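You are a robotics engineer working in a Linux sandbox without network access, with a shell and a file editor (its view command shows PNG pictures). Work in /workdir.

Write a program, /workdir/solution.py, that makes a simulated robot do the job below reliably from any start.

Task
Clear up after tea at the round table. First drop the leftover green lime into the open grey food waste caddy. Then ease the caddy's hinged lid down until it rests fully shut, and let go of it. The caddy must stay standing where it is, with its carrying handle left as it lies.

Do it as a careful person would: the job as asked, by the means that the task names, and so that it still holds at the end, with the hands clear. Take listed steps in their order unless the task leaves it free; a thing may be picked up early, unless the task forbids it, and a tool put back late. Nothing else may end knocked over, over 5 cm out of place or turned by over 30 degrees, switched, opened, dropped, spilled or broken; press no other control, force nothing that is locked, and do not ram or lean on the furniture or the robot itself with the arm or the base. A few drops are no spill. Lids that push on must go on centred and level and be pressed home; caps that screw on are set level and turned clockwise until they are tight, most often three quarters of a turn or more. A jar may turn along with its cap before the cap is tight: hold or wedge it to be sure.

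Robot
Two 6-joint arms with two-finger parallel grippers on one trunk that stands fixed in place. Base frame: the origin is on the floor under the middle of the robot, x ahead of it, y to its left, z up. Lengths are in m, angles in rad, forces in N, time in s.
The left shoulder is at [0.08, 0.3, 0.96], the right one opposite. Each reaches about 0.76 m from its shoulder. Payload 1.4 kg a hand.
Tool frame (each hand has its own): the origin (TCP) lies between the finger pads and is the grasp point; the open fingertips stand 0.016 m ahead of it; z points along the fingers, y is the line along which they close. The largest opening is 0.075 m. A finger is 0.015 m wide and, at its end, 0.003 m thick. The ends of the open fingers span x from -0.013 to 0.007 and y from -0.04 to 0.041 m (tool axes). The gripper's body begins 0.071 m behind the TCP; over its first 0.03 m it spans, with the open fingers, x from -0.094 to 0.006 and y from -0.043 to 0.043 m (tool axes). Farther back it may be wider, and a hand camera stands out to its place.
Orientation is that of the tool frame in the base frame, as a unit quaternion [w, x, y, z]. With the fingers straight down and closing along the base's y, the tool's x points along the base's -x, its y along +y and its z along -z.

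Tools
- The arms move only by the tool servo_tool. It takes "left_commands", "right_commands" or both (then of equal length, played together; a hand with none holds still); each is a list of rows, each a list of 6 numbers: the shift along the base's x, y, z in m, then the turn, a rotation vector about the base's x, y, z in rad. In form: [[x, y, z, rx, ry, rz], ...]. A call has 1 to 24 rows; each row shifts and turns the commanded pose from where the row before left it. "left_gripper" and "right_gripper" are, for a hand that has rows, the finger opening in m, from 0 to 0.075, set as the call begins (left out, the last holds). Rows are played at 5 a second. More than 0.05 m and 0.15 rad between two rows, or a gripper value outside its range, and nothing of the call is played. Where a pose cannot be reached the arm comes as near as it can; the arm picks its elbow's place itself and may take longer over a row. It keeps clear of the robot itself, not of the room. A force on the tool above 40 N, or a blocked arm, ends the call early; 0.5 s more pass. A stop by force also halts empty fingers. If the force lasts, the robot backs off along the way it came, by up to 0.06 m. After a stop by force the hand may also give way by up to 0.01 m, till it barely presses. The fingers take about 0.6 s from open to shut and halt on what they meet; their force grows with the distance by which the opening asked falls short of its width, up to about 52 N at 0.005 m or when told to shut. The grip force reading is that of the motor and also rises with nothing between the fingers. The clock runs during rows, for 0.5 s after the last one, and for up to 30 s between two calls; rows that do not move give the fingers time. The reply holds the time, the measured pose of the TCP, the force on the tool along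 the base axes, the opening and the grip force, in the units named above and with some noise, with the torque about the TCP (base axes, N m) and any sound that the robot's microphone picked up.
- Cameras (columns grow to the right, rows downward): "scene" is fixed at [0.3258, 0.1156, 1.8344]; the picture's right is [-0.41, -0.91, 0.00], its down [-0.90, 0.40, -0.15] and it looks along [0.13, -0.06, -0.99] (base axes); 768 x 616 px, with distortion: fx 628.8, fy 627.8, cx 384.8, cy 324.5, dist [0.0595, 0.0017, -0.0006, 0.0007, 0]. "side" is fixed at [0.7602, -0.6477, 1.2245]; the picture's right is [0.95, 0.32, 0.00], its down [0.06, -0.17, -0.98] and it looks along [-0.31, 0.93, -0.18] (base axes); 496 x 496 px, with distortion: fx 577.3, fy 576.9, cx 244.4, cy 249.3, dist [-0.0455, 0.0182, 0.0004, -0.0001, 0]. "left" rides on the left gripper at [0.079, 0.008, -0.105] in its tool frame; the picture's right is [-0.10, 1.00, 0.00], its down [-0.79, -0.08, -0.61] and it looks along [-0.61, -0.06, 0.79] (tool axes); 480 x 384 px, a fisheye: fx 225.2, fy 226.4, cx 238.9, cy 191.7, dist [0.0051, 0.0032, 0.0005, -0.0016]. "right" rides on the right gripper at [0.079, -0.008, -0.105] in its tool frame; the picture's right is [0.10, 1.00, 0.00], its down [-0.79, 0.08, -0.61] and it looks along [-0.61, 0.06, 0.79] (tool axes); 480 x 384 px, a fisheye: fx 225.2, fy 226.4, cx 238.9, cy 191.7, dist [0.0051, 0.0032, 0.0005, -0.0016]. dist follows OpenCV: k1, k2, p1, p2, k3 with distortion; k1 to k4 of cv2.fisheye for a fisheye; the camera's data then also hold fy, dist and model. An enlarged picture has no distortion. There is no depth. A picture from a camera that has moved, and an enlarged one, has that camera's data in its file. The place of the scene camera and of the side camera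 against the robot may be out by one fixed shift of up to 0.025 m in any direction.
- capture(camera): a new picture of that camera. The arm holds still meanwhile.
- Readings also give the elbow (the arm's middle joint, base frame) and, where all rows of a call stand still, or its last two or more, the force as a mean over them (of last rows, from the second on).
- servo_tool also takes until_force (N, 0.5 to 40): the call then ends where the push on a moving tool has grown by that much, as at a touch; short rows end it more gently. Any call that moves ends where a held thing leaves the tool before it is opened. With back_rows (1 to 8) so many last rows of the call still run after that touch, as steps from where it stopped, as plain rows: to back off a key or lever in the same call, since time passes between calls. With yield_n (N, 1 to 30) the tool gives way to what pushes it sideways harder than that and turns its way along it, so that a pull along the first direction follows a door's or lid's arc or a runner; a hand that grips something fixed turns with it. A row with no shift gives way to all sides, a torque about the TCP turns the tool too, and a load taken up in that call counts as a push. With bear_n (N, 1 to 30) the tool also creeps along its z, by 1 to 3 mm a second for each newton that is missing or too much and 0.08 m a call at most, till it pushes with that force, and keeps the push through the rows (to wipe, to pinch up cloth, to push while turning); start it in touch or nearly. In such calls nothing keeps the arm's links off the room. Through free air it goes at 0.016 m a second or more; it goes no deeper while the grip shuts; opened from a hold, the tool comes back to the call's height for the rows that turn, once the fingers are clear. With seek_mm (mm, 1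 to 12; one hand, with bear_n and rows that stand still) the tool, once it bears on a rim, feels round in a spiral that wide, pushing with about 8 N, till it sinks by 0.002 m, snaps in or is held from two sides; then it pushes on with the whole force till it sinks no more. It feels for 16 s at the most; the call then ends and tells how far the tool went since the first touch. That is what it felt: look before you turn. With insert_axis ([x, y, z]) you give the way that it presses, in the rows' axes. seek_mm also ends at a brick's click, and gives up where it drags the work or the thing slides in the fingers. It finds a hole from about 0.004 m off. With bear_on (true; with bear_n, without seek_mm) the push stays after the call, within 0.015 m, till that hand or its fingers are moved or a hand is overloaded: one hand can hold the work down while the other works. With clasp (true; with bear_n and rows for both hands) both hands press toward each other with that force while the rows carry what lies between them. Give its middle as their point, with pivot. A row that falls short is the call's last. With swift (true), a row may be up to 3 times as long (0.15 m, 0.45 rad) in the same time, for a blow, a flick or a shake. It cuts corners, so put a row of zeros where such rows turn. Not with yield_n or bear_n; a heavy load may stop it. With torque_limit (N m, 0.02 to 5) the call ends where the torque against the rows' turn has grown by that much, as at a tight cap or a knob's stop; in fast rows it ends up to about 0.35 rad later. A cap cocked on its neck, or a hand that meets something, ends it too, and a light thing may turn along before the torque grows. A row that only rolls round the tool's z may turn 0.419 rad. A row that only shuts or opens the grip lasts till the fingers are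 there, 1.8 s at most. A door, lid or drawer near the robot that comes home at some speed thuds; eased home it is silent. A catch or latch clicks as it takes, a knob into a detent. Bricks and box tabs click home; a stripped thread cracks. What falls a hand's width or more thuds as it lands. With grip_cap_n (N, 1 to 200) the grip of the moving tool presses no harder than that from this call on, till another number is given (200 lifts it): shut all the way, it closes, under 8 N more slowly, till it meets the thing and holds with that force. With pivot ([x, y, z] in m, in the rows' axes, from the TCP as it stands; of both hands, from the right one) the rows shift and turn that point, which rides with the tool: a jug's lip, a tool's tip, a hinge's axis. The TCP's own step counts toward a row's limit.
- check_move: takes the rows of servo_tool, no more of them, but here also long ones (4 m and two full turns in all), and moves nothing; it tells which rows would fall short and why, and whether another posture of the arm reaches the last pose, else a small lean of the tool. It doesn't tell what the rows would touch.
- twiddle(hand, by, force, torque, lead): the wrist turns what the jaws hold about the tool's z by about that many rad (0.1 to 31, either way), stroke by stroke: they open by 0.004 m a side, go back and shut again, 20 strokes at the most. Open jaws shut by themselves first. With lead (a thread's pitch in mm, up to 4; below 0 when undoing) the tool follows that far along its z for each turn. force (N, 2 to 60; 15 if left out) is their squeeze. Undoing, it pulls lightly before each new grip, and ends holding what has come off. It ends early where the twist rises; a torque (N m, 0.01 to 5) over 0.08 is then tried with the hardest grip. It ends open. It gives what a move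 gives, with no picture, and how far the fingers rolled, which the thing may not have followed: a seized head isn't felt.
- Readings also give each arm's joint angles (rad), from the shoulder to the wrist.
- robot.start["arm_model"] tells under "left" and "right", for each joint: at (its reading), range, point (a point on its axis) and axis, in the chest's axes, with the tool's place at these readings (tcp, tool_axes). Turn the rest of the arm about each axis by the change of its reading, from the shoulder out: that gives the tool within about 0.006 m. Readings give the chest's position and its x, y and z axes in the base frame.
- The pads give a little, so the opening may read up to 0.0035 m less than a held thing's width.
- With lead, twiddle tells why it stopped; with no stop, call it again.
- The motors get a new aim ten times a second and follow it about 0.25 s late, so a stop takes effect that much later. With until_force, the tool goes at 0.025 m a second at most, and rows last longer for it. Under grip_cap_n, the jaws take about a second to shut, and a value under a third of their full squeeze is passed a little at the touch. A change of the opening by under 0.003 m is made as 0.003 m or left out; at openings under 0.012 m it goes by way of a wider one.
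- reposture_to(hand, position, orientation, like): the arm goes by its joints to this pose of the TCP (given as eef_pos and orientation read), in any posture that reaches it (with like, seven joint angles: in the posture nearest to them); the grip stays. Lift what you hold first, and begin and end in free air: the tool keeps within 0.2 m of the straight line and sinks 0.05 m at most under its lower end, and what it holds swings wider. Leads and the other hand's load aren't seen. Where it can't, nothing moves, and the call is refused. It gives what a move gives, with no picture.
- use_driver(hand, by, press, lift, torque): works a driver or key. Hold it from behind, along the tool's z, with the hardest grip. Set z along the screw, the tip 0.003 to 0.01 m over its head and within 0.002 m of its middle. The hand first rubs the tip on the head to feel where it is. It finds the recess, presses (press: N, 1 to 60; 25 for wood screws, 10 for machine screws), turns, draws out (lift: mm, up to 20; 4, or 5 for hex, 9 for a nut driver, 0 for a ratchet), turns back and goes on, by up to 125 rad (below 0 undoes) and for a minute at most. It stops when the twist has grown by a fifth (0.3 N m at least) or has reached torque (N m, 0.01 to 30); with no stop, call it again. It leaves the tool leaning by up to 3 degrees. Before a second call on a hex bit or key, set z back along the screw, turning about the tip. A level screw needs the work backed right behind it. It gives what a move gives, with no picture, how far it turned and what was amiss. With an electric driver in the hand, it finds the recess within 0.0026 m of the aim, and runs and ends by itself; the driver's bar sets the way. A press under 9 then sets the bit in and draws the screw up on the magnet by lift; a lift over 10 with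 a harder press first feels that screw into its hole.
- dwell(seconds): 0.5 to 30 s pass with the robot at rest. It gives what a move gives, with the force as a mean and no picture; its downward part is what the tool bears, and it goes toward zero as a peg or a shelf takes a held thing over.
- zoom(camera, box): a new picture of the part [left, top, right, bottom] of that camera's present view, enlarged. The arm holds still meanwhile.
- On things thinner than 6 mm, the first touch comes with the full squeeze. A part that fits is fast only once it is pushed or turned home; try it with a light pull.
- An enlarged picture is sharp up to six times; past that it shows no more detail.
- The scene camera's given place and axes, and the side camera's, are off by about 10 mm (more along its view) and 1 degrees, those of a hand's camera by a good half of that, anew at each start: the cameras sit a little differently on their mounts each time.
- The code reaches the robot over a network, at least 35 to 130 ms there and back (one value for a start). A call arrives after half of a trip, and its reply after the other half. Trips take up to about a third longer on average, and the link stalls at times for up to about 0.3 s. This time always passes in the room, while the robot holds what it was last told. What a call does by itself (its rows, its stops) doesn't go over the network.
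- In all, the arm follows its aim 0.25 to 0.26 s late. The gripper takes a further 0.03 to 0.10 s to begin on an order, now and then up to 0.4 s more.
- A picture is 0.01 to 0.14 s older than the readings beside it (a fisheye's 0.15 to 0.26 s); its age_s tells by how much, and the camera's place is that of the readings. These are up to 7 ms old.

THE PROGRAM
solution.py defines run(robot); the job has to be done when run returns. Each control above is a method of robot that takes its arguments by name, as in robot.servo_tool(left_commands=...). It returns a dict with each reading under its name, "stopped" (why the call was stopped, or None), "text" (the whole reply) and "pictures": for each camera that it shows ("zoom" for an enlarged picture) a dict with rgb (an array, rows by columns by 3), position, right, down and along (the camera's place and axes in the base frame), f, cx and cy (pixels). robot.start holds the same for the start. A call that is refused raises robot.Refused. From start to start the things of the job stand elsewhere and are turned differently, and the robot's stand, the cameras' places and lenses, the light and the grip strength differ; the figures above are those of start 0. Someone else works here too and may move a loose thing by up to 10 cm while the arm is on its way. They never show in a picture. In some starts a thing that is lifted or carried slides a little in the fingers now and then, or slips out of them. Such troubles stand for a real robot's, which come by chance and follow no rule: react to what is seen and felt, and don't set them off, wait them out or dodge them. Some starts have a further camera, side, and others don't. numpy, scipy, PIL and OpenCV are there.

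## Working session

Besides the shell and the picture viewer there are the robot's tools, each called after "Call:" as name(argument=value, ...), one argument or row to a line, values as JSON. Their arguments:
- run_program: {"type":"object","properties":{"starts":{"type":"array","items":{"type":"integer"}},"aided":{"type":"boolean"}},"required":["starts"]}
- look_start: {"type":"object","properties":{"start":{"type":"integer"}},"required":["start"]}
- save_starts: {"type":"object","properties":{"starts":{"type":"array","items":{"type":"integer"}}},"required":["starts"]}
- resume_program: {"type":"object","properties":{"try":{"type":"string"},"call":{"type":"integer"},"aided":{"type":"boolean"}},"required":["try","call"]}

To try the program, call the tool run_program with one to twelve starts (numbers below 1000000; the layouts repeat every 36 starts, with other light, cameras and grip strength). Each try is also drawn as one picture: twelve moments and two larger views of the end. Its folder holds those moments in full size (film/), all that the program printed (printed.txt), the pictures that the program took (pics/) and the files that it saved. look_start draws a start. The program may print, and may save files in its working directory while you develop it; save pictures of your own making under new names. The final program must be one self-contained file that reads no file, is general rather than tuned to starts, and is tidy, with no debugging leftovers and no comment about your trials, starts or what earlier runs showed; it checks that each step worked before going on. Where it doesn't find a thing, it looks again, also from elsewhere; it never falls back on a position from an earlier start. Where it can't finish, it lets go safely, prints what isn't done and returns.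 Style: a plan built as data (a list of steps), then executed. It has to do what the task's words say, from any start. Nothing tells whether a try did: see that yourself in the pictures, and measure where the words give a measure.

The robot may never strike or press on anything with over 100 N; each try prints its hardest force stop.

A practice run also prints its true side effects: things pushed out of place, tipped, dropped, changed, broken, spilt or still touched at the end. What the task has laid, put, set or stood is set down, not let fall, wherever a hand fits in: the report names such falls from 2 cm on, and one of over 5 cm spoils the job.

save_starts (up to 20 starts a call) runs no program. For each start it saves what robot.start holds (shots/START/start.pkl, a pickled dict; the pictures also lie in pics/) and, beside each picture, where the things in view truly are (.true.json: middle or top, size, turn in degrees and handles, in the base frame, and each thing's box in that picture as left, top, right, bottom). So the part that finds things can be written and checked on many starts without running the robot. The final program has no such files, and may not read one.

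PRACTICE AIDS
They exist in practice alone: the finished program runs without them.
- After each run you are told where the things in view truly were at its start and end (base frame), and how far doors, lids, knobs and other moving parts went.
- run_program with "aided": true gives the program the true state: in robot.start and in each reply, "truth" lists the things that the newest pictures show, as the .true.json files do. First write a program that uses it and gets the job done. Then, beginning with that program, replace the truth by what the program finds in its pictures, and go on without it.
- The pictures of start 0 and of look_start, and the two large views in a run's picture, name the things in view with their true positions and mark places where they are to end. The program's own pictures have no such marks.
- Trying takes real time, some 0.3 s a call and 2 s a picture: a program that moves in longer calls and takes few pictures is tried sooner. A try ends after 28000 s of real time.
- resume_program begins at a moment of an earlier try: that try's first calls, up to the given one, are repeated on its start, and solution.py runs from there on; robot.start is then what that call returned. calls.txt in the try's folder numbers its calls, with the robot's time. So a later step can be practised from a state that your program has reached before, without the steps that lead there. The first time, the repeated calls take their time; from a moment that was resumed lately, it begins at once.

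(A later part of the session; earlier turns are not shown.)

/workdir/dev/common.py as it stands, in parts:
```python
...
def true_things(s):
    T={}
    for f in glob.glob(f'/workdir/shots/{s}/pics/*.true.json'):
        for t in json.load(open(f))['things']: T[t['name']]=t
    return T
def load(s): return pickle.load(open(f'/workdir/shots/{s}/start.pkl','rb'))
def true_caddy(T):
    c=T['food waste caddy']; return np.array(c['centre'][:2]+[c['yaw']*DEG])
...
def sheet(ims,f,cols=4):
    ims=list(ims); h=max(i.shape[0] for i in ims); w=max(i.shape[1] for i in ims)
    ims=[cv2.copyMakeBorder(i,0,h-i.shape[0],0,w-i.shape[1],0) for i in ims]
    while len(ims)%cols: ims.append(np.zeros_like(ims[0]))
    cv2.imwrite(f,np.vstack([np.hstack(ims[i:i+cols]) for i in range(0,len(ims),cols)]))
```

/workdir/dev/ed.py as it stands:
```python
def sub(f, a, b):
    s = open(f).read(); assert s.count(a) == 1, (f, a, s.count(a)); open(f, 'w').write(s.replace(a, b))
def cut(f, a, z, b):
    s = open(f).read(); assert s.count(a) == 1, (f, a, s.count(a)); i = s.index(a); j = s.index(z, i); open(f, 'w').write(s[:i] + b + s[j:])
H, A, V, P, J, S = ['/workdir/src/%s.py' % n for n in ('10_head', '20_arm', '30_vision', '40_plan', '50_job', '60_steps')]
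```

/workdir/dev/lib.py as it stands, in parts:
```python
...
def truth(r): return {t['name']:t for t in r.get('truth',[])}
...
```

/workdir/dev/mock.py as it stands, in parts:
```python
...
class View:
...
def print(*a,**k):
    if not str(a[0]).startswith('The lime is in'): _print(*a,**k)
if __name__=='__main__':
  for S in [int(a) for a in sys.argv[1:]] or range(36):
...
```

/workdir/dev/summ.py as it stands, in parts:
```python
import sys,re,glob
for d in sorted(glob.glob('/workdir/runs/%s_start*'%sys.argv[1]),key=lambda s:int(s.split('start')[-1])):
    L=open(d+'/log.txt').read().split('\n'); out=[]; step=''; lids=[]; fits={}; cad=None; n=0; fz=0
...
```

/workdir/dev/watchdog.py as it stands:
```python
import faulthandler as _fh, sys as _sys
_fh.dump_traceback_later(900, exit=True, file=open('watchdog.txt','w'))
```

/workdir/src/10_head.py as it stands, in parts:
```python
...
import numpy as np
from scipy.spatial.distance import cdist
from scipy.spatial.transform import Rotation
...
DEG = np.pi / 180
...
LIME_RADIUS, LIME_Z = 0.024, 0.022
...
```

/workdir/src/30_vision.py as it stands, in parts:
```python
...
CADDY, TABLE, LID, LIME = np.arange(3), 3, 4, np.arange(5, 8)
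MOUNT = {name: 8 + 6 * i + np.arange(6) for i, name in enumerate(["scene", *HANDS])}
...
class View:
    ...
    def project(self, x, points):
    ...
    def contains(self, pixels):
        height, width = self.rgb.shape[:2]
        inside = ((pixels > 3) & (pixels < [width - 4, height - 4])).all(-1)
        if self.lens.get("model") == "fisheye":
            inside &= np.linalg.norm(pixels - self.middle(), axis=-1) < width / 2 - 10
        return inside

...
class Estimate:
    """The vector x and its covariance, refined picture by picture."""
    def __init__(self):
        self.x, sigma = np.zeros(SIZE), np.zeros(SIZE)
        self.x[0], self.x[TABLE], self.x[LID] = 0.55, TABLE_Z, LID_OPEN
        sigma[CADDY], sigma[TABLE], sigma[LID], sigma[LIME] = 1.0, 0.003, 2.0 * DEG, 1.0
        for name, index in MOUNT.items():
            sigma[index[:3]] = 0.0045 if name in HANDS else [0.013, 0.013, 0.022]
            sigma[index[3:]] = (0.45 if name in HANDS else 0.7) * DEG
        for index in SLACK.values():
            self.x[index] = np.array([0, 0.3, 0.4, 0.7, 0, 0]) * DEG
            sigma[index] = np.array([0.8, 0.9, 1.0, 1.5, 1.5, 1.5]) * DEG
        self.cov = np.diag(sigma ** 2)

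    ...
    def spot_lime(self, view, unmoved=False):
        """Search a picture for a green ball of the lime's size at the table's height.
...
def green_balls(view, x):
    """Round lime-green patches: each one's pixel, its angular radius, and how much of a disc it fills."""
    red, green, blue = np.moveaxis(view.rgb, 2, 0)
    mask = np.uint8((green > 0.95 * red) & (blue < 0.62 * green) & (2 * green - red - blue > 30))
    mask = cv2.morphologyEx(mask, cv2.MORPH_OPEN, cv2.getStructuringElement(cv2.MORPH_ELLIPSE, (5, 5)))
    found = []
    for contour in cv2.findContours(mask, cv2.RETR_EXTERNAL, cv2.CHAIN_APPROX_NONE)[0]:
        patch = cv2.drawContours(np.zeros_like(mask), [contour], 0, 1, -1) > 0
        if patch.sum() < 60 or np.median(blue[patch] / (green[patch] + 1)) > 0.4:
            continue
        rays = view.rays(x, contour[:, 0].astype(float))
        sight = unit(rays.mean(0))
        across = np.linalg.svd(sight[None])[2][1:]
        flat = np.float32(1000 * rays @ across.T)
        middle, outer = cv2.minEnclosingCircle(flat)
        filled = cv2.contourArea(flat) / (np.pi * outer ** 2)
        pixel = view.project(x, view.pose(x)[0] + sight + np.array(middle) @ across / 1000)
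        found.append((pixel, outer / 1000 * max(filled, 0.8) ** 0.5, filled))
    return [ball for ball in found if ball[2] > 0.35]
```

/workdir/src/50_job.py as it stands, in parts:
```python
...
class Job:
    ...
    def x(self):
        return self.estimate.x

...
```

```bash
cd /workdir && for s in 12 17; do sed -n '/step pick_up/,/step drop/p' runs/021_start$s/log.txt | grep -v "fit scene\| scene r\| scene l" | cut -c1-190 | head -34; echo; done
```

```text
## step pick_up_lime
   lime scene True [0.367 0.045 0.747] [(0.021, 0.89), (0.014, 0.53), (0.009, 0.39)]
   plan left 0.81 [ 3.175  0.098 -1.201  0.   ]
   plan right 0.85 [ 3.015  0.026  0.22  -0.001]
11 t10.9 rows15 d[-42. 335. -54.] r [0.357 0.034 0.832] op 0.075 Fz -0.4 lid 108.0 [0.56, -0.137, 0.819] [0.371, 0.047, 0.744]   
      err [ 1.7 -0.9 -1.6] [-0.2  0.5 -0.5  0.2 -0.  -0.1]
13 t11.9 right r [0.357 0.034 0.832] op 0.075 Fz 0.3 lid 108.0 [0.56, -0.137, 0.819] [0.371, 0.047, 0.744]   
   lime scene False [0.367 0.045 0.747] [(0.014, 0.51), (0.009, 0.39)]
   fit right caddy True match 0.65 n 103 lid 104.5 tcp in caddy [-205. -152.  105.] shift [ 7.4  7.6 -0.5] sd [2.2 3.  1.4]
   lime right True [0.37  0.041 0.746] [(0.042, 0.45), (0.107, 0.85)]
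16 t14.6 rows6 d[  0.   8. -47.] r [0.359 0.043 0.79 ] op 0.075 Fz 1.6 lid 108.0 [0.56, -0.137, 0.819] [0.371, 0.047, 0.744]   
      err [-1.  -0.8  1.3] [ 0.  -0.7  0.9 -0.5 -0.   0.1]
18 t15.7 right r [0.359 0.043 0.79 ] op 0.075 Fz 1.3 lid 108.0 [0.56, -0.137, 0.819] [0.371, 0.047, 0.744]   
   lime scene False [0.37  0.041 0.746] [(0.014, 0.54), (0.009, 0.39)]
   fit right caddy True match 0.69 n 45 lid 104.4 tcp in caddy [-211. -149.   63.] shift [1.1 0.8 0.2] sd [2.1 2.8 1.8]
   lime right False [0.371 0.041 0.746] [(0.04, 0.47), (0.041, 0.47), (0.119, 0.42), (0.047, 0.37)]
## Could not pick up the lime: the lime is no longer where it was.
20 t18.1 rows7 d[-4.  0. 62.] r [0.352 0.04  0.838] op 0.075 Fz -1.2 lid 108.0 [0.56, -0.137, 0.819] [0.371, 0.047, 0.744]   
      err [-1.3  1.9 -1.1] [ 0.2  0.5 -0.5  0.3 -0.1  0.1]
## step pick_up_lime
   lime scene False [0.371 0.041 0.746] [(0.013, 0.58), (0.009, 0.39)]
   plan left 0.28 [ 2.203 -0.352 -1.92  -0.025 -0.044  0.394]
   plan right 0.94 [ 2.91   0.236 -1.907 -0.028 -0.049  0.37 ]
24 t23.0 rows16 d[ 130. -117.  135.] r [ 0.482 -0.071  0.977] op 0.075 Fz -0.5 lid 108.0 [0.56, -0.137, 0.819] [0.371, 0.047, 0.744]   
      err [1.9 1.1 3.6] [-0.2  0.3 -1.4  0.7 -0.5 -0.4]
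26 t24.1 right r [ 0.482 -0.071  0.977] op 0.075 Fz -0.5 lid 108.0 [0.56, -0.137, 0.819] [0.371, 0.047, 0.744]   
   lime right True [0.375 0.035 0.747] [(0.032, 0.41), (0.058, 0.87)]
   plan left 0.75 [ 3.026  0.314 -1.92   0.001]
   plan right 0.89 [ 3.1   -0.026 -0.665  0.   ]
27 t28.7 rows10 d[-117.  106. -159.] r [0.369 0.033 0.829] op 0.075 Fz 1.3 lid 108.0 [0.56, -0.137, 0.819] [0.371, 0.047, 0.744]   
      err [ 0.6  0.3 -2.9] [-0.1  0.3  0.2 -0.5 -0.3 -0. ]
29 t29.7 right r [0.369 0.033 0.829] op 0.075 Fz 1.7 lid 108.0 [0.56, -0.137, 0.819] [0.371, 0.047, 0.744]   
   lime scene False [0.375 0.035 0.747] [(0.011, 0.43), (0.016, 0.66), (0.014, 0.56), (0.009, 0.4)]
   fit right caddy False match 0.00 n 20 lid 104.4 tcp in caddy [-201. -139.  103.] shift [0. 0. 0.] sd [6.6 6.3 6.5]

## step pick_up_lime
   lime scene True [0.456 0.06  0.746] [(0.015, 0.89)]
   plan left 0.30 [ 3.064  0.221 -1.92   0.001]
   plan right 0.48 [ 2.724  0.027  0.072 -0.003]
11 t14.4 rows21 d[ 34. 335. -65.] r [0.43  0.034 0.825] op 0.075 Fz 1.4 lid 108.0 [0.593, -0.155, 0.819] [0.451, 0.07, 0.744]   
      err [2.4 2.  3. ] [-0.  -0.1 -0.4 -0.1 -0.1 -0.1]
13 t15.4 right r [0.43  0.034 0.825] op 0.075 Fz 1.3 lid 108.0 [0.593, -0.155, 0.819] [0.451, 0.07, 0.744]   
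   lime scene False [0.456 0.06  0.746] []
   fit right caddy False match 0.50 n 78 lid 107.9 tcp in caddy [-112.  241.  103.] shift [10.4 -7.3  5.7] sd [6.6 5.9 4.4]
   fit right caddy True match 0.65 n 79 lid 107.8 tcp in caddy [-107.  231.  107.] shift [ 5.  -9.7  3.8] sd [3.7 2.2 2.5]
   lime right True [0.454 0.074 0.745] [(0.1, 0.63)]
16 t19.2 rows8 d[  7.  31. -48.] r [0.437 0.061 0.776] op 0.075 Fz 1.3 lid 108.0 [0.593, -0.155, 0.819] [0.451, 0.07, 0.744]   
      err [-2.4 -2.5 -1.3] [ 0.  -0.2  0.6  0.1  0.2  0.3]
18 t20.3 right r [0.437 0.061 0.776] op 0.075 Fz 2.1 lid 108.0 [0.593, -0.155, 0.819] [0.451, 0.07, 0.744]   
   lime scene False [0.454 0.074 0.745] []
   fit right caddy True match 0.78 n 30 lid 107.8 tcp in caddy [-92. 255.  57.] shift [-0.6 -1.  -1.3] sd [4.  2.1 2.7]
   lime right False [0.455 0.073 0.745] [(0.129, 0.48)]
## Could not pick up the lime: the lime is no longer where it was.
20 t22.8 rows7 d[-20. -14.  51.] r [0.42  0.049 0.817] op 0.075 Fz -0.5 lid 108.0 [0.593, -0.155, 0.819] [0.451, 0.07, 0.744]   
      err [-2.8 -0.  -5.7] [ 0.2  0.7 -0.2  0.3 -0.1 -0. ]
## step pick_up_lime
   lime scene False [0.455 0.073 0.745] []
   plan left -0.99 [1.83  0.839 1.92  0.027 0.03  0.408]
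   plan right 0.86 [ 2.764 -0.113  1.909 -0.038  0.008  0.358]
24 t28.3 rows14 d[125. -40. 383.] r [0.547 0.011 1.195] op 0.075 Fz -2.3 lid 108.0 [0.593, -0.155, 0.819] [0.451, 0.07, 0.744]   
25 t31.7 rows14 d[  51. -235. -246.] r [ 0.595 -0.224  0.968] op 0.075 Fz 0.5 lid 108.0 [0.593, -0.155, 0.819] [0.451, 0.07, 0.744]   
      err [ 0.8 -0.1  3.8] [ 0.2  0.7 -2.5  2.1  0.9  0.2]
27 t32.8 right r [ 0.595 -0.224  0.968] op 0.075 Fz 0.2 lid 108.0 [0.593, -0.155, 0.819] [0.451, 0.07, 0.744]   
   lime right False [0.455 0.073 0.745] [(0.057, 0.43)]
   lime scene True [0.449 0.061 0.745] [(0.015, 0.89)]
   plan left 0.32 [ 3.066  0.277 -1.87   0.001]
   plan right 0.46 [ 2.864  0.114  0.372 -0.001]
29 t39.2 rows13 d[-144.  261.  181.] r [0.45  0.035 1.144] op 0.075 Fz -3.1 lid 108.0 [0.593, -0.155, 0.819] [0.451, 0.07, 0.744]   
30 t42.4 rows13 d[ -27.   20. -327.] r [0.426 0.056 0.823] op 0.075 Fz 1.0 lid 108.0 [0.593, -0.155, 0.819] [0.451, 0.07, 0.744]   
```

```bash
cd /workdir && ls runs/021_start12/pics | head -8; python - <<'EOF'
exec(open('dev/common.py').read())
ims=[]
for d,ns in [('021_start12',(13,18,29)),('021_start17',(13,18))]:
    fs=sorted(glob.glob(f'runs/{d}/pics/*right*.png')); print([os.path.basename(f) for f in fs][:9])
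    for f in fs[1:5]:
        im=cv2.imread(f); ims.append(im)
sheet(ims,'dev/a.png',4)
EOF
```

```text
000_left.json
000_left.png
000_right.json
000_right.png
000_scene.json
000_scene.png
000_side.json
000_side.png
['000_right.png', '004_right.png', '014_right.png', '019_right.png', '028_right.png', '032_right.png', '037_right.png', '051_right.png']
['000_right.png', '004_right.png', '014_right.png', '019_right.png', '029_right.png', '035_right.png', '040_right.png', '055_right.png', '060_right.png']
```

View /workdir/dev/a.png

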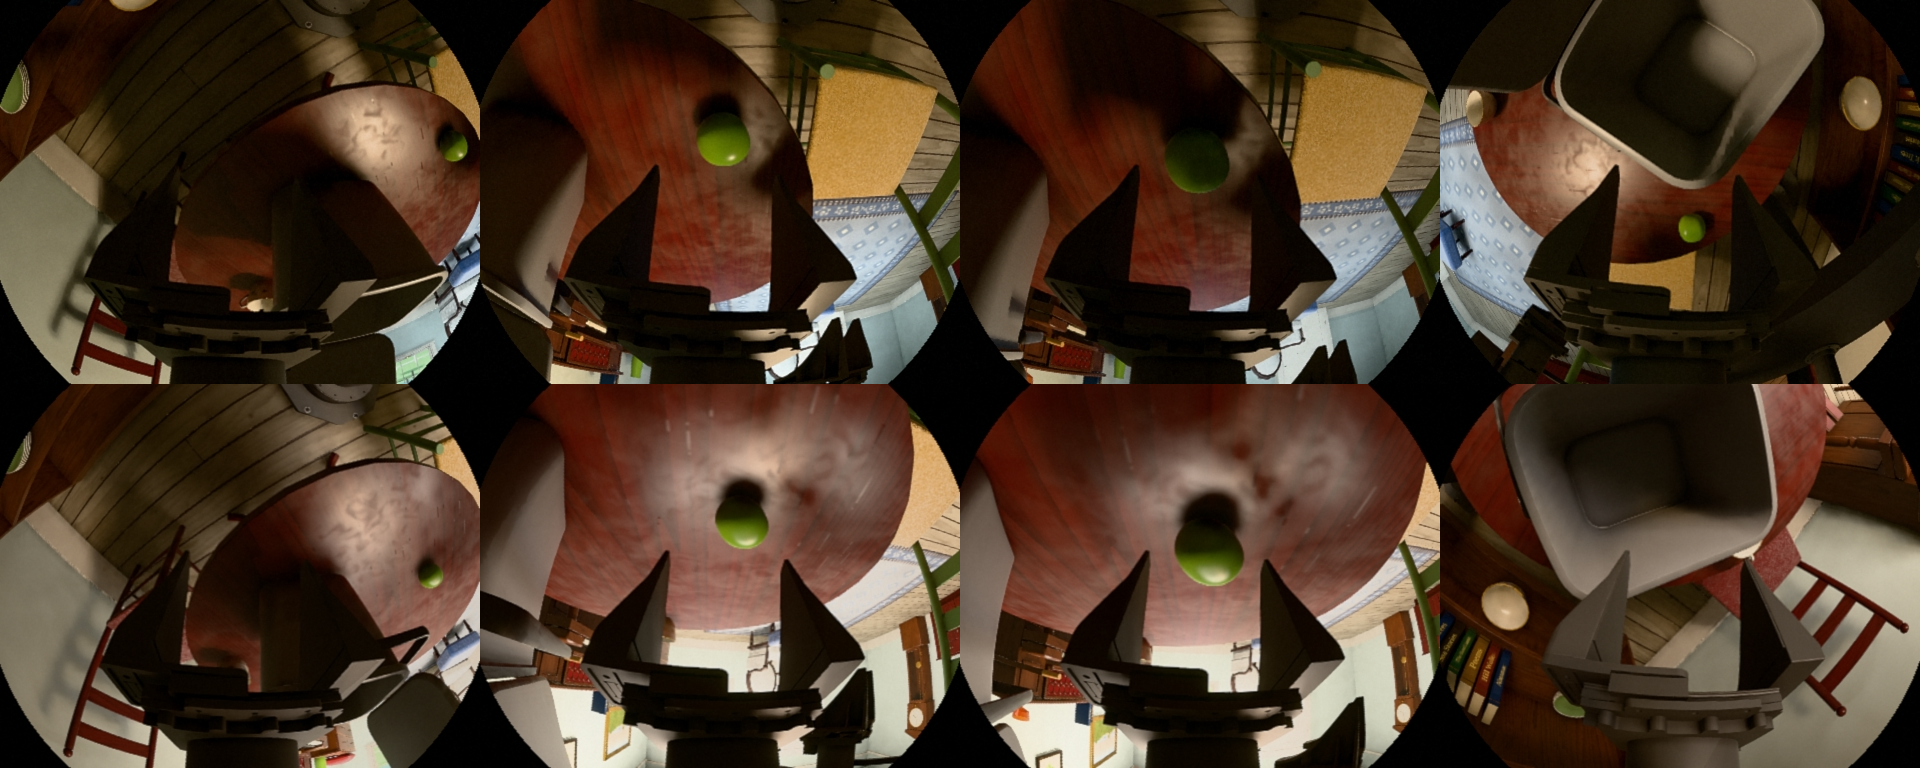

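```bash
cd /workdir && python - <<'EOF'
exec(open('dev/common.py').read())
for f,u,v0,v1 in [('021_start12/pics/019_right.png',237,112,200),('021_start17/pics/019_right.png',250,120,212)]:
    im=cv2.GaussianBlur(cv2.imread('runs/'+f)[...,::-1].astype('f4'),(0,0),0.8)
    print(' '.join(str(tuple(int(c) for c in im[v,u])) for v in range(v0,v1,4)).replace(', ',','))
EOF
cat runs/021_start12/pics/019_right.json | cut -c1-600
```

```text
(6,0,0) (3,0,0) (0,0,0) (0,0,0) (2,4,0) (5,11,1) (9,15,0) (15,21,0) (16,21,0) (17,22,0) (18,23,0) (18,23,0) (17,22,0) (17,23,0) (18,24,0) (19,26,0) (21,28,0) (25,34,0) (35,45,1) (47,60,1) (71,69,20) (67,36,16)
(18,7,0) (13,5,0) (8,4,0) (6,3,0) (3,0,0) (5,3,0) (13,10,0) (19,18,0) (25,25,0) (27,28,0) (28,29,0) (26,30,0) (35,44,0) (54,69,0) (73,90,8) (95,109,34) (130,138,77) (160,164,112) (195,196,150) (198,204,149) (161,169,99) (143,96,82) (144,94,83)
{"position": [0.2862, -0.0168, 0.8827], "right": [-0.628, 0.7782, 0.0094], "down": [0.5483, 0.4339, 0.7149], "along": [0.5522, 0.4541, -0.6992], "f": 225.2, "cx": 238.9, "cy": 191.7, "fy": 226.4, "dist": [0.0051, 0.0032, 0.0005, -0.0016], "model": "fisheye", "age_s": 0.238}
```

```bash
cd /workdir && cat > dev/t_lime2.py <<'EOF'
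exec(open('dev/common.py').read())
import re
from multiprocessing import Pool
base=load(0)
def one(d):
    out=[]; truth={}; L=None
    for l in open(d+'/log.txt'):
        m=re.match(r'(\d+) t[\d.]+ .*? lid (\S+) (\[.*?\])? ?(\[.*?\])?',l)
        if m:
            if m[4]: L=eval(m[4])
            truth[int(m[1])]=(m[2],L)
    s=int(d.split('start')[-1])%36; C=true_caddy(true_things(s))
    for f in sorted(glob.glob(d+'/pics/*.png')):
        n,cam=os.path.basename(f)[:-4].split('_')[:2]; n=int(n)
        if n==0 or cam=='side': continue
        lid,L=truth[max(k for k in truth if k<=max(n-1,2))]
        if lid!='108.0' or L is None: continue
        lens=json.load(open(f[:-3]+'json')); lens={k:(np.array(v) if isinstance(v,list) else v) for k,v in lens.items()}; lens['rgb']=cv2.imread(f)[...,::-1]
        v=View('scene',{**base,'pictures':{'scene':lens}}); E=Estimate(); E.x[CADDY]=C
        for i in MOUNT['scene']: E.cov[i,i]=1e-12
        u=v.project(E.x,np.array(L)); ok=E.spot_lime(v); balls=green_balls(v,E.x)
        if not ok and not v.contains(u): continue
        err=np.linalg.norm(E.x[LIME]-L) if ok else -1
        c=v.project(E.x,E.x[LIME]) if ok else u; far=np.linalg.norm((E.x[LIME] if ok else L)-lens['position']); r=LIME_RADIUS/far*lens['f']
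        k=40/max(r,8)*(1 if ok else 0.5); M=np.float32([[k,0,64-k*c[0]],[0,k,64-k*c[1]]])
        im=cv2.warpAffine((255*(lens['rgb'][...,::-1]/255.)**0.6).astype('u1'),M,(128,128))
        b=min(balls,key=lambda b:np.linalg.norm(b[0]-c)) if balls else (c,0,0)
        if ok: cv2.circle(im,tuple(np.int32(M@[*b[0],1])),int(b[1]*lens['f']*k),(255,0,255),1)
        cv2.putText(im,'%s %d%s %.2f'%(d.split('start')[-1],n,cam[0],b[2]),(1,10),0,0.38,(255,255,0),1)
        out.append((cam,ok,err,b[2],L[2],im))
    return out
if __name__=='__main__':
    R=sum(Pool(2).map(one,sum([sorted(glob.glob('runs/%s_start*'%a)) for a in sys.argv[1:]],[])),[])
    for sc in (True,False):
        Q=[r for r in R if (r[0]=='scene')==sc]; print('scene' if sc else 'hand',len(Q),'found',sum(r[1] for r in Q),'far off',sum(r[2]>0.05 for r in Q),'filled<0.78',sum(r[1] and r[3]<0.78 for r in Q))
    hand=[r for r in R if r[0]!='scene']
    sel=[r for r in R if r[2]>0.05][:15]+[r for r in hand if not r[1]][:25]+sorted([r for r in hand if r[1]],key=lambda r:r[3])[:35]+sorted([r for r in R if r[0]=='scene' and r[1]],key=lambda r:r[3])[:15]
    sheet([r[5] for r in sel],'dev/a.png',15)
EOF
OMP_NUM_THREADS=1 timeout 500 python dev/t_lime2.py 015 021; python - <<'EOF'
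exec(open('dev/ed.py').read())
sub(V,"""    mask = np.uint8((green > 0.95 * red) & (blue < 0.62 * green) & (2 * green - red - blue > 30))
""","""    vivid = 2 * green - red - blue > np.minimum(0.55 * (green + 8), 30)
    mask = np.uint8(vivid & (green > 0.95 * red) & (blue < 0.62 * green))
""")
EOF
OMP_NUM_THREADS=1 timeout 500 python dev/t_lime2.py 015 021
```

```text
scene 205 found 150 far off 1 filled<0.78 25
hand 74 found 66 far off 0 filled<0.78 20
scene 205 found 155 far off 1 filled<0.78 23
hand 74 found 68 far off 0 filled<0.78 16
```

View /workdir/dev/a.png

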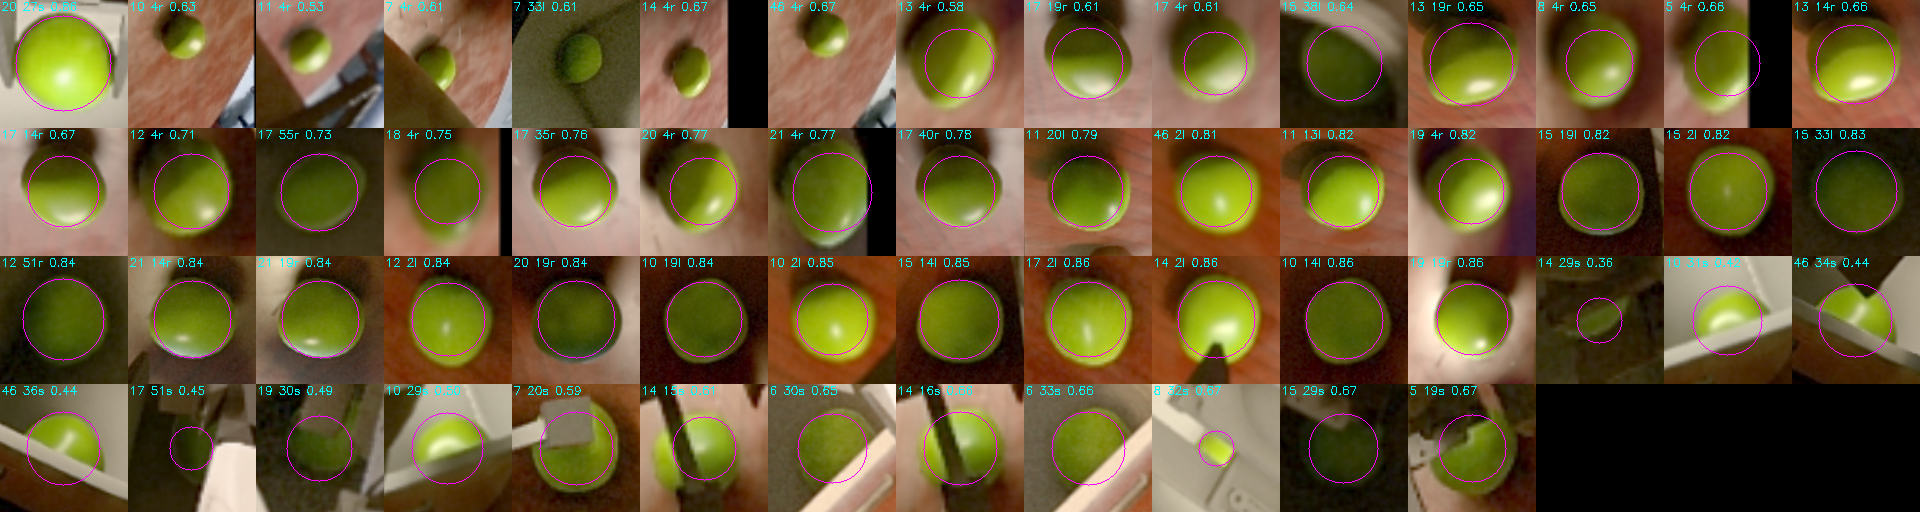

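```bash
cd /workdir && python - <<'EOF'
exec(open('dev/ed.py').read())
cut(V,"    mask = np.uint8(vivid","        patch = cv2.drawContours",'''    mask = np.uint8(binary_fill_holes(vivid & (green > 0.93 * red) & (blue < 0.66 * green)))
    mask = cv2.morphologyEx(mask, cv2.MORPH_OPEN, cv2.getStructuringElement(cv2.MORPH_ELLIPSE, (5, 5)))
    found = []
    for contour in cv2.findContours(mask, cv2.RETR_EXTERNAL, cv2.CHAIN_APPROX_NONE)[0]:
''')
sub(V,"""        filled = cv2.contourArea(flat) / (np.pi * outer ** 2)
""","""        filled = min(cv2.contourArea(cv2.convexHull(flat)), 1.25 * cv2.contourArea(flat)) / (np.pi * outer ** 2)
""")
sub(V,"outer / 1000 * max(filled, 0.8) ** 0.5, filled))","outer / 1000 * max(filled, 0.85) ** 0.5 + 0.7 / view.lens[\"f\"], filled))")
sub(H,"from scipy.spatial.distance","from scipy.ndimage import binary_fill_holes\nfrom scipy.spatial.distance")
sub(V,"sigma[CADDY], sigma[TABLE], sigma[LID], sigma[LIME] = 1.0, 0.003, 2.0 * DEG, 1.0","sigma[CADDY], sigma[TABLE], sigma[LID], sigma[LIME] = 1.0, 0.003, 0.8 * DEG, 1.0")
EOF
OMP_NUM_THREADS=1 timeout 500 python dev/t_lime2.py 015 021; cat dev/t_lime.py | head -20;  timeout 200 python dev/t_lime.py | tail -5
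```

```text
scene 205 found 157 far off 0 filled<0.78 24
hand 74 found 73 far off 2 filled<0.78 16
exec(open('/workdir/dev/common.py').read())
R={};crops=[]
for s in range(36):
    d=load(s); L=np.array(true_things(s)['lime']['centre'])+[0,0,0.003]
    for cam in d['pictures']:
        E=Estimate(); v=View(cam,d,hand_mount(d,cam) if cam in HANDS else None); eye=v.pose(E.x)[0]
        u=v.project(E.x,L); hit=False
        for pix,a,f in green_balls(v,E.x):
            ray=v.rays(E.x,pix); t=(0.747-eye[2])/ray[2]; P=eye+t*ray
            if np.linalg.norm(pix-u)<35: R.setdefault(cam,[]).append((a*np.linalg.norm(L-eye)*1000,f,np.linalg.norm(P-L)*1000)); hit=True
            elif t>0 and 0.012<a*t<0.04: print('false',s,cam,P,round(a*t,4),round(f,2))
        if not hit and v.contains(u):
            c=cv2.copyMakeBorder(v.lens['rgb'],50,50,50,50,0)[int(u[1]):int(u[1])+100,int(u[0]):int(u[0])+100,::-1]
            crops.append(cv2.putText(cv2.resize(c,(150,150)),f'{s}{cam[:2]}',(2,12),0,0.45,(255,255,255)))
for c in R: print(c,len(R[c])); print(np.percentile(R[c],[0,10,50,90,100],axis=0).T)
sheet(crops,'dev/a.png',10)
false 0 scene [-0.135 -0.159  0.747] 0.0191 0.41
false 0 scene [0.267 0.285 0.747] 0.0123 0.37
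false 0 right [ 0.336 -0.619  0.747] 0.0388 0.55
false 0 left [0.271 0.288 0.747] 0.0129 0.38Traceback (most recent call last):
  File "/workdir/dev/t_lime.py", line 6, in <module>
    E=Estimate(); v=View(cam,d,hand_mount(d,cam) if cam in HANDS else None); eye=v.pose(E.x)[0]
                                                                                 ~~~~~~^^^^^
  File "/workdir/src/30_vision.py", line 87, in pose
    error = x[MOUNT[self.name]]
              ~~~~~^^^^^^^^^^^
KeyError: 'side'
```

View /workdir/dev/a.png

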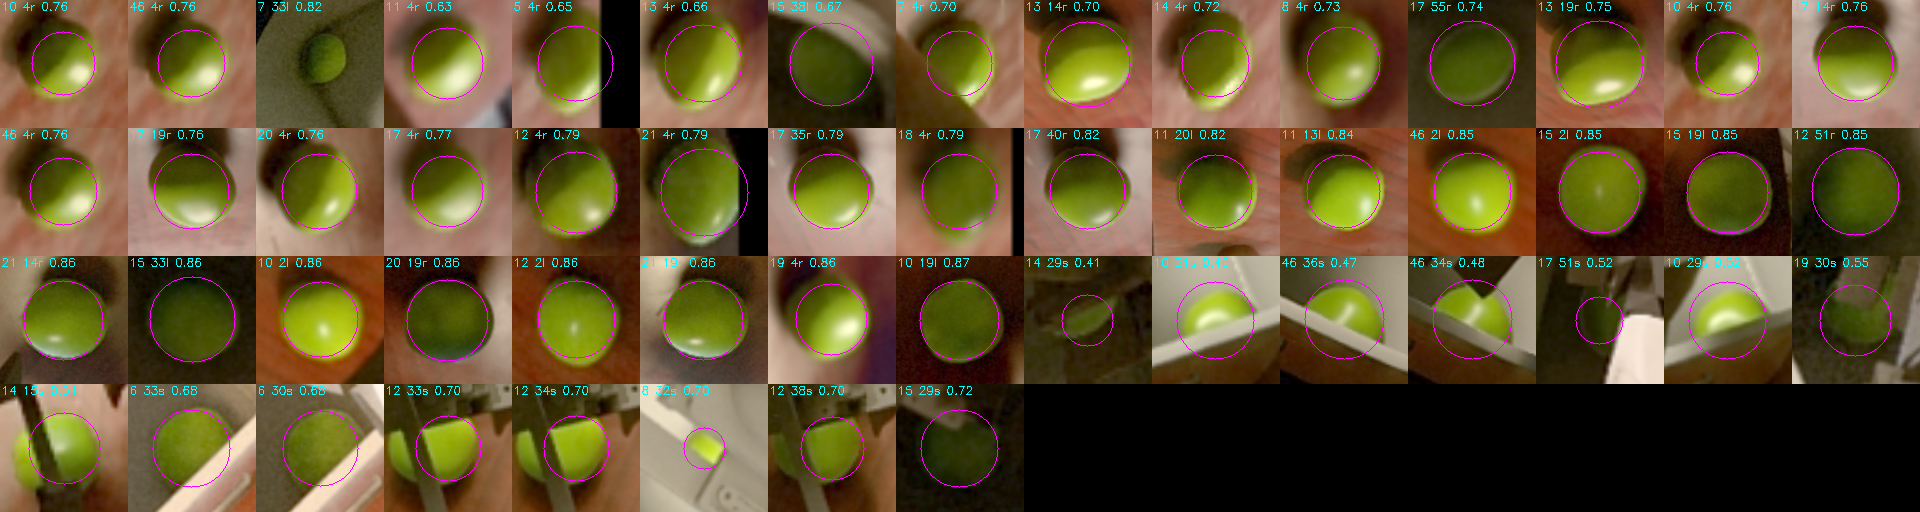

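```bash
cd /workdir; ls; ls dev src; wc -l src/*.py; cat dev/build.sh; cat src/10_head.py src/20_arm.py
```

```text
__pycache__
dev
pics
runs
shots
solution.py
src
start0
dev:
a.png
b.png
base.py
build.sh
common.py
debug.py
e1.py
e2.py
e3.py
e4.py
e5.py
e6.py
e7.py
e8.py
ed.py
fitfinger.py
fits.py
fitsag.py
fitshape.py
kin.py
lib.py
mock.py
ov.py
ov2.py
s0.png
s1.png
s2.png
scene_fit.pkl
sheet.py
summ.py
t_16.py
t_cups.py
t_hand.py
t_lime.py
t_lime2.py
t_ov.py
t_plan.py
t_probe.py
t_probe2.py
t_probe3.py
t_scene.py
tab.py
watchdog.py

src:
10_head.py
20_arm.py
30_vision.py
40_plan.py
50_job.py
60_steps.py
  108 src/10_head.py
   86 src/20_arm.py
  484 src/30_vision.py
  239 src/40_plan.py
  175 src/50_job.py
  217 src/60_steps.py
 1309 total
#!/bin/bash
cd /workdir
if [ "$1" = final ]; then cat src/[0-9]*.py > solution.py; else cat dev/watchdog.py src/[0-9]*.py dev/debug.py $1 > solution.py; fi
python -c "import ast;ast.parse(open('solution.py').read())"
"""Drop the lime into the food waste caddy, ease its lid down and press it shut.

One estimate holds the caddy's pose together with the errors of the cameras and of the arms'
joint readings. Each picture refines it by matching the known outlines of the caddy and of the
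fingers. Moves are planned on a model of the arms that is kept clear of the things on the table.
"""
import copy

import cv2
import numpy as np
from scipy.ndimage import binary_fill_holes
from scipy.spatial.distance import cdist
from scipy.spatial.transform import Rotation

UP = np.array([0.0, 0.0, 1.0])
DEG = np.pi / 180
HANDS = {"left": 1.0, "right": -1.0}

# The things of the job. The caddy's frame: origin on the table under its middle, y to the hinge.
TABLE_Z = 0.725
LIME_RADIUS, LIME_Z = 0.024, 0.022
CUP_RADIUS, CUP_HEIGHT = 0.041, 0.059
RIM_HALF, RIM_CORNER, RIM_Z, RIM_WIDTH, RIM_DEPTH = np.array([0.108, 0.095]), 0.04, 0.188, 0.0084, 0.009
WALL_TOP, WALL_FOOT = 0.0062, 0.021
LID_THICK, LID_OPEN, LID_ON_CATCH = 0.0125, 108 * DEG, 2.5 * DEG
HINGE = np.array([0.0, 0.095, 0.189])
HANDLE_HALF, HANDLE_BACK, HANDLE_Z, HANDLE_RADIUS = 0.113, 0.126, 0.156, 0.008


class Failed(Exception):
    """A step could not be done."""


# ---------------------------------------------------------------- geometry

def unit(v):
    return v / np.maximum(np.linalg.norm(v, axis=-1, keepdims=True), 1e-12)


def turn(vector):
    return Rotation.from_rotvec(vector).as_matrix()


def turn_between(start, end):
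    return Rotation.from_matrix(end @ np.swapaxes(start, -1, -2)).as_rotvec()


def about(axis, angle):
    """Rotations about axis 0, 1 or 2, for any array of angles."""
    angle = np.asarray(angle, float)
    i, j = (axis + 1) % 3, (axis + 2) % 3
    matrix = np.zeros(angle.shape + (3, 3))
    matrix[..., axis, axis] = 1.0
    matrix[..., i, i] = matrix[..., j, j] = np.cos(angle)
    matrix[..., j, i] = np.sin(angle)
    matrix[..., i, j] = -np.sin(angle)
    return matrix


def rim_ring(inset, z):
    """Points round the caddy's rounded rectangle, set in from the rim's outer edge."""
    points = []
    for quarter, signs in enumerate([(1, 1), (-1, 1), (-1, -1), (1, -1)]):
        angles = (quarter + np.linspace(0, 1, 6)) * np.pi / 2
        points.append((RIM_HALF - RIM_CORNER) * signs
                      + (RIM_CORNER - inset) * np.column_stack([np.cos(angles), np.sin(angles)]))
    ring = np.vstack(points)
    return np.column_stack([ring, np.full(len(ring), z)])


def swing(points, angle):
    """Points of the shut lid, in the caddy's frame, with the lid opened by the angle."""
    y, z = points[..., 1] - HINGE[1], points[..., 2] - HINGE[2]
    cos, sin = np.cos(angle), np.sin(angle)
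    return np.stack(np.broadcast_arrays(points[..., 0], HINGE[1] + cos * y + sin * z, HINGE[2] + cos * z - sin * y), -1)


def beyond_rim(points):
    """Horizontal distance outside the rim's outer edge, in the caddy's frame."""
    d = np.abs(points[..., :2]) - (RIM_HALF - RIM_CORNER)
    return np.linalg.norm(np.maximum(d, 0), axis=-1) + np.minimum(d.max(-1), 0) - RIM_CORNER


def slab_distance(sideways, z, low, high):
    upright = np.maximum(low - z, z - high)
    return (np.hypot(np.maximum(sideways, 0), np.maximum(upright, 0))
            + np.minimum(np.maximum(sideways, upright), 0))


def body_distance(points, hollow=False):
    sideways, z = beyond_rim(points), points[..., 2]
    wall, rim = sideways + np.interp(z, [0, RIM_Z], [WALL_FOOT, WALL_TOP]), sideways
    if hollow:
        wall, rim = np.maximum(wall, WALL_TOP - RIM_WIDTH - wall), np.maximum(rim, -RIM_WIDTH - rim)
    return np.minimum(slab_distance(wall, z, 0, RIM_Z), slab_distance(rim, z, RIM_Z - RIM_DEPTH, RIM_Z))


def handle_distance(points):
    x, y = np.abs(points[..., 0]) - HANDLE_HALF, points[..., 1] - HANDLE_BACK
    leg = np.hypot(x, np.maximum(np.maximum(y, -HANDLE_BACK - y), 0))
    return np.hypot(np.minimum(leg, np.hypot(y, np.maximum(x, 0))), points[..., 2] - HANDLE_Z) - HANDLE_RADIUS


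def lid_distance(points, angle):
    shut = swing(points, -angle)
    return slab_distance(beyond_rim(shut), shut[..., 2], HINGE[2], HINGE[2] + LID_THICK)


# ---------------------------------------------------------------- the arms

UPPER_ARM, FOREARM, FOREARM_BEND = 0.264, 0.2522, 0.2402
WRIST_LENGTH, HAND_LENGTH, TCP_OFFSET = 0.074, 0.1666, 0.044
JOINT_LOW = np.array([-1.4, -1.536, 0.035, -1.536, -1.536, -2.059])
JOINT_HIGH = np.array([1.4, 2.059, 3.054, 1.536, 1.536, 2.059])
EASY_LOW, EASY_HIGH = JOINT_LOW + [0.2, 0.2, 0.7, 0.2, 0.2, 0.2], JOINT_HIGH - 0.2
PLATE_FRONT, PLATE_TOP = 0.175, 0.865
FULLY_OPEN = 0.075
FINGERTIP, CAMERA = np.array([0.0, 0.0, 0.013]), np.array([0.079, 0.0, -0.105])
STIFFNESS = np.array([80.0, 80.0, 80.0, 10.0, 10.0, 10.0])
FRICTION = np.array([0.16, 0.6, 0.42, 0.4, 0.33, 0.3]) * DEG
LEVER = np.array([0.6, 0.6, 0.45, 0.3, 0.22, 0.12])

# Balls [x, y, z, radius] in the tool's frame; a finger's y counts from its inner face.
FINGER_BALLS = np.array(
    [[x, radius, z, radius] for z, radius, xs in [
        (0.013, 0.002, (0.004, -0.003)), (0.003, 0.0026, (0.004, -0.010)),
        (-0.008, 0.0035, (0.003, -0.008, -0.019)), (-0.020, 0.0055, (0.002, -0.014, -0.029)),
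        (-0.034, 0.0085, (-0.001, -0.020, -0.038)), (-0.054, 0.012, (-0.005, -0.027, -0.05, -0.07))] for x in xs])
HAND_BALLS = np.array(
    [[x, y, -0.078, 0.016] for x in (-0.008, -0.032, -0.056, -0.080) for y in (-0.03, 0.0, 0.03)]
    + [[-0.044, 0.0, z, 0.034] for z in (-0.105, -0.135, -0.165)]
    + [[-0.082, 0.0, -0.102, 0.02], [0.015, 0.0, -0.107, 0.008], [0.045, 0.0, -0.107, 0.008],
       [0.084, 0.0, -0.112, 0.021]])
FINGERS = 2 * len(FINGER_BALLS)


def shoulder_axis(hand):
    return np.array([0.06, 0.3 * HANDS[hand], 0.96])


def read_joints(reply, hand):
    """The six joint angles, with the same signs for both arms."""
    a, side = reply[hand + "_joint angles"], HANDS[hand]
    return np.array([-side * a[0], a[1], a[3], a[4], -side * (a[5] - np.pi / 2), -side * a[6]])


def chain(hand, q):
    """Shoulder, elbow, wrist and knuckle, and the axes of the wrist and of the tool."""
    yawed = about(2, q[..., 0])
    shoulder = shoulder_axis(hand) + 0.02 * yawed[..., 0]
    elbow = shoulder + UPPER_ARM * (yawed @ about(1, q[..., 1]))[..., 2]
    wrist = elbow + FOREARM * (yawed @ about(1, q[..., 1] + q[..., 2] - FOREARM_BEND))[..., 2]
    pitched = yawed @ about(1, q[..., 1:4].sum(-1))
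    knuckle = wrist + WRIST_LENGTH * pitched[..., 2]
    return shoulder, elbow, wrist, knuckle, pitched, pitched @ about(0, q[..., 4]) @ about(2, q[..., 5])


def forward(hand, q):
    """The tool's place and axes at these joint angles."""
    _, _, _, knuckle, _, axes = chain(hand, q)
    return knuckle + HAND_LENGTH * axes[..., 2] + TCP_OFFSET * axes[..., 0], axes


def inverse(hand, place, axes):
    """Joint angles for tool poses, and the room left to the joints' ends and to full stretch."""
    knuckle = place - HAND_LENGTH * axes[..., 2] - TCP_OFFSET * axes[..., 0] - shoulder_axis(hand)
    yaw = np.arctan2(knuckle[..., 1], knuckle[..., 0])
    local = about(2, -yaw) @ axes
    pitch = (np.arctan2(local[..., 0, 2], local[..., 2, 2]) + np.pi / 2) % (2 * np.pi) - np.pi / 2
    out = np.hypot(knuckle[..., 0], knuckle[..., 1]) - 0.02 - WRIST_LENGTH * np.sin(pitch)
    high = knuckle[..., 2] - WRIST_LENGTH * np.cos(pitch)
    span = np.hypot(out, high)
    bend = np.arccos(np.clip((span ** 2 - UPPER_ARM ** 2 - FOREARM ** 2) / (2 * UPPER_ARM * FOREARM), -1, 1))
    lift = np.arctan2(out, high) - np.arctan2(FOREARM * np.sin(bend), UPPER_ARM + FOREARM * np.cos(bend))
    q = np.stack([yaw, lift, bend + FOREARM_BEND, pitch - lift - bend - FOREARM_BEND,
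                  -np.arcsin(np.clip(local[..., 1, 2], -1, 1)),
                  np.arctan2(local[..., 1, 0], local[..., 1, 1])], -1)
    room = np.minimum(q - JOINT_LOW, JOINT_HIGH - q).min(-1)
    return q, np.minimum(room, 10 * (UPPER_ARM + FOREARM - span))


def arm_balls(hand, q, opening, load=False):
    """Centres and radii of balls that stand for the arm; the two fingers come first."""
    shoulder, elbow, wrist, knuckle, pitched, axes = chain(hand, q)
    finger = FINGER_BALLS + [0, opening / 2, 0, 0]
    tool = np.vstack([finger, finger * [1, -1, 1, 1], HAND_BALLS] + [[0, 0, 0, 1.2 * LIME_RADIUS]] * load)
    centres = knuckle[..., None, :] + (tool[:, :3] + [TCP_OFFSET, 0, HAND_LENGTH]) @ np.swapaxes(axes, -1, -2)
    links = [knuckle - 0.055 * pitched[..., 0], wrist, (wrist + knuckle) / 2 - 0.03 * pitched[..., 0]]
    links += [wrist + t * (elbow - wrist) for t in (0.2, 0.4, 0.6, 0.8, 1.0)]
    links += [elbow + t * (shoulder - elbow) for t in (0.25, 0.5, 0.75)]
    return (np.concatenate([centres, np.stack(links, -2)], -2),
            np.concatenate([tool[:, 3], np.full(len(links), 0.047)]))
```

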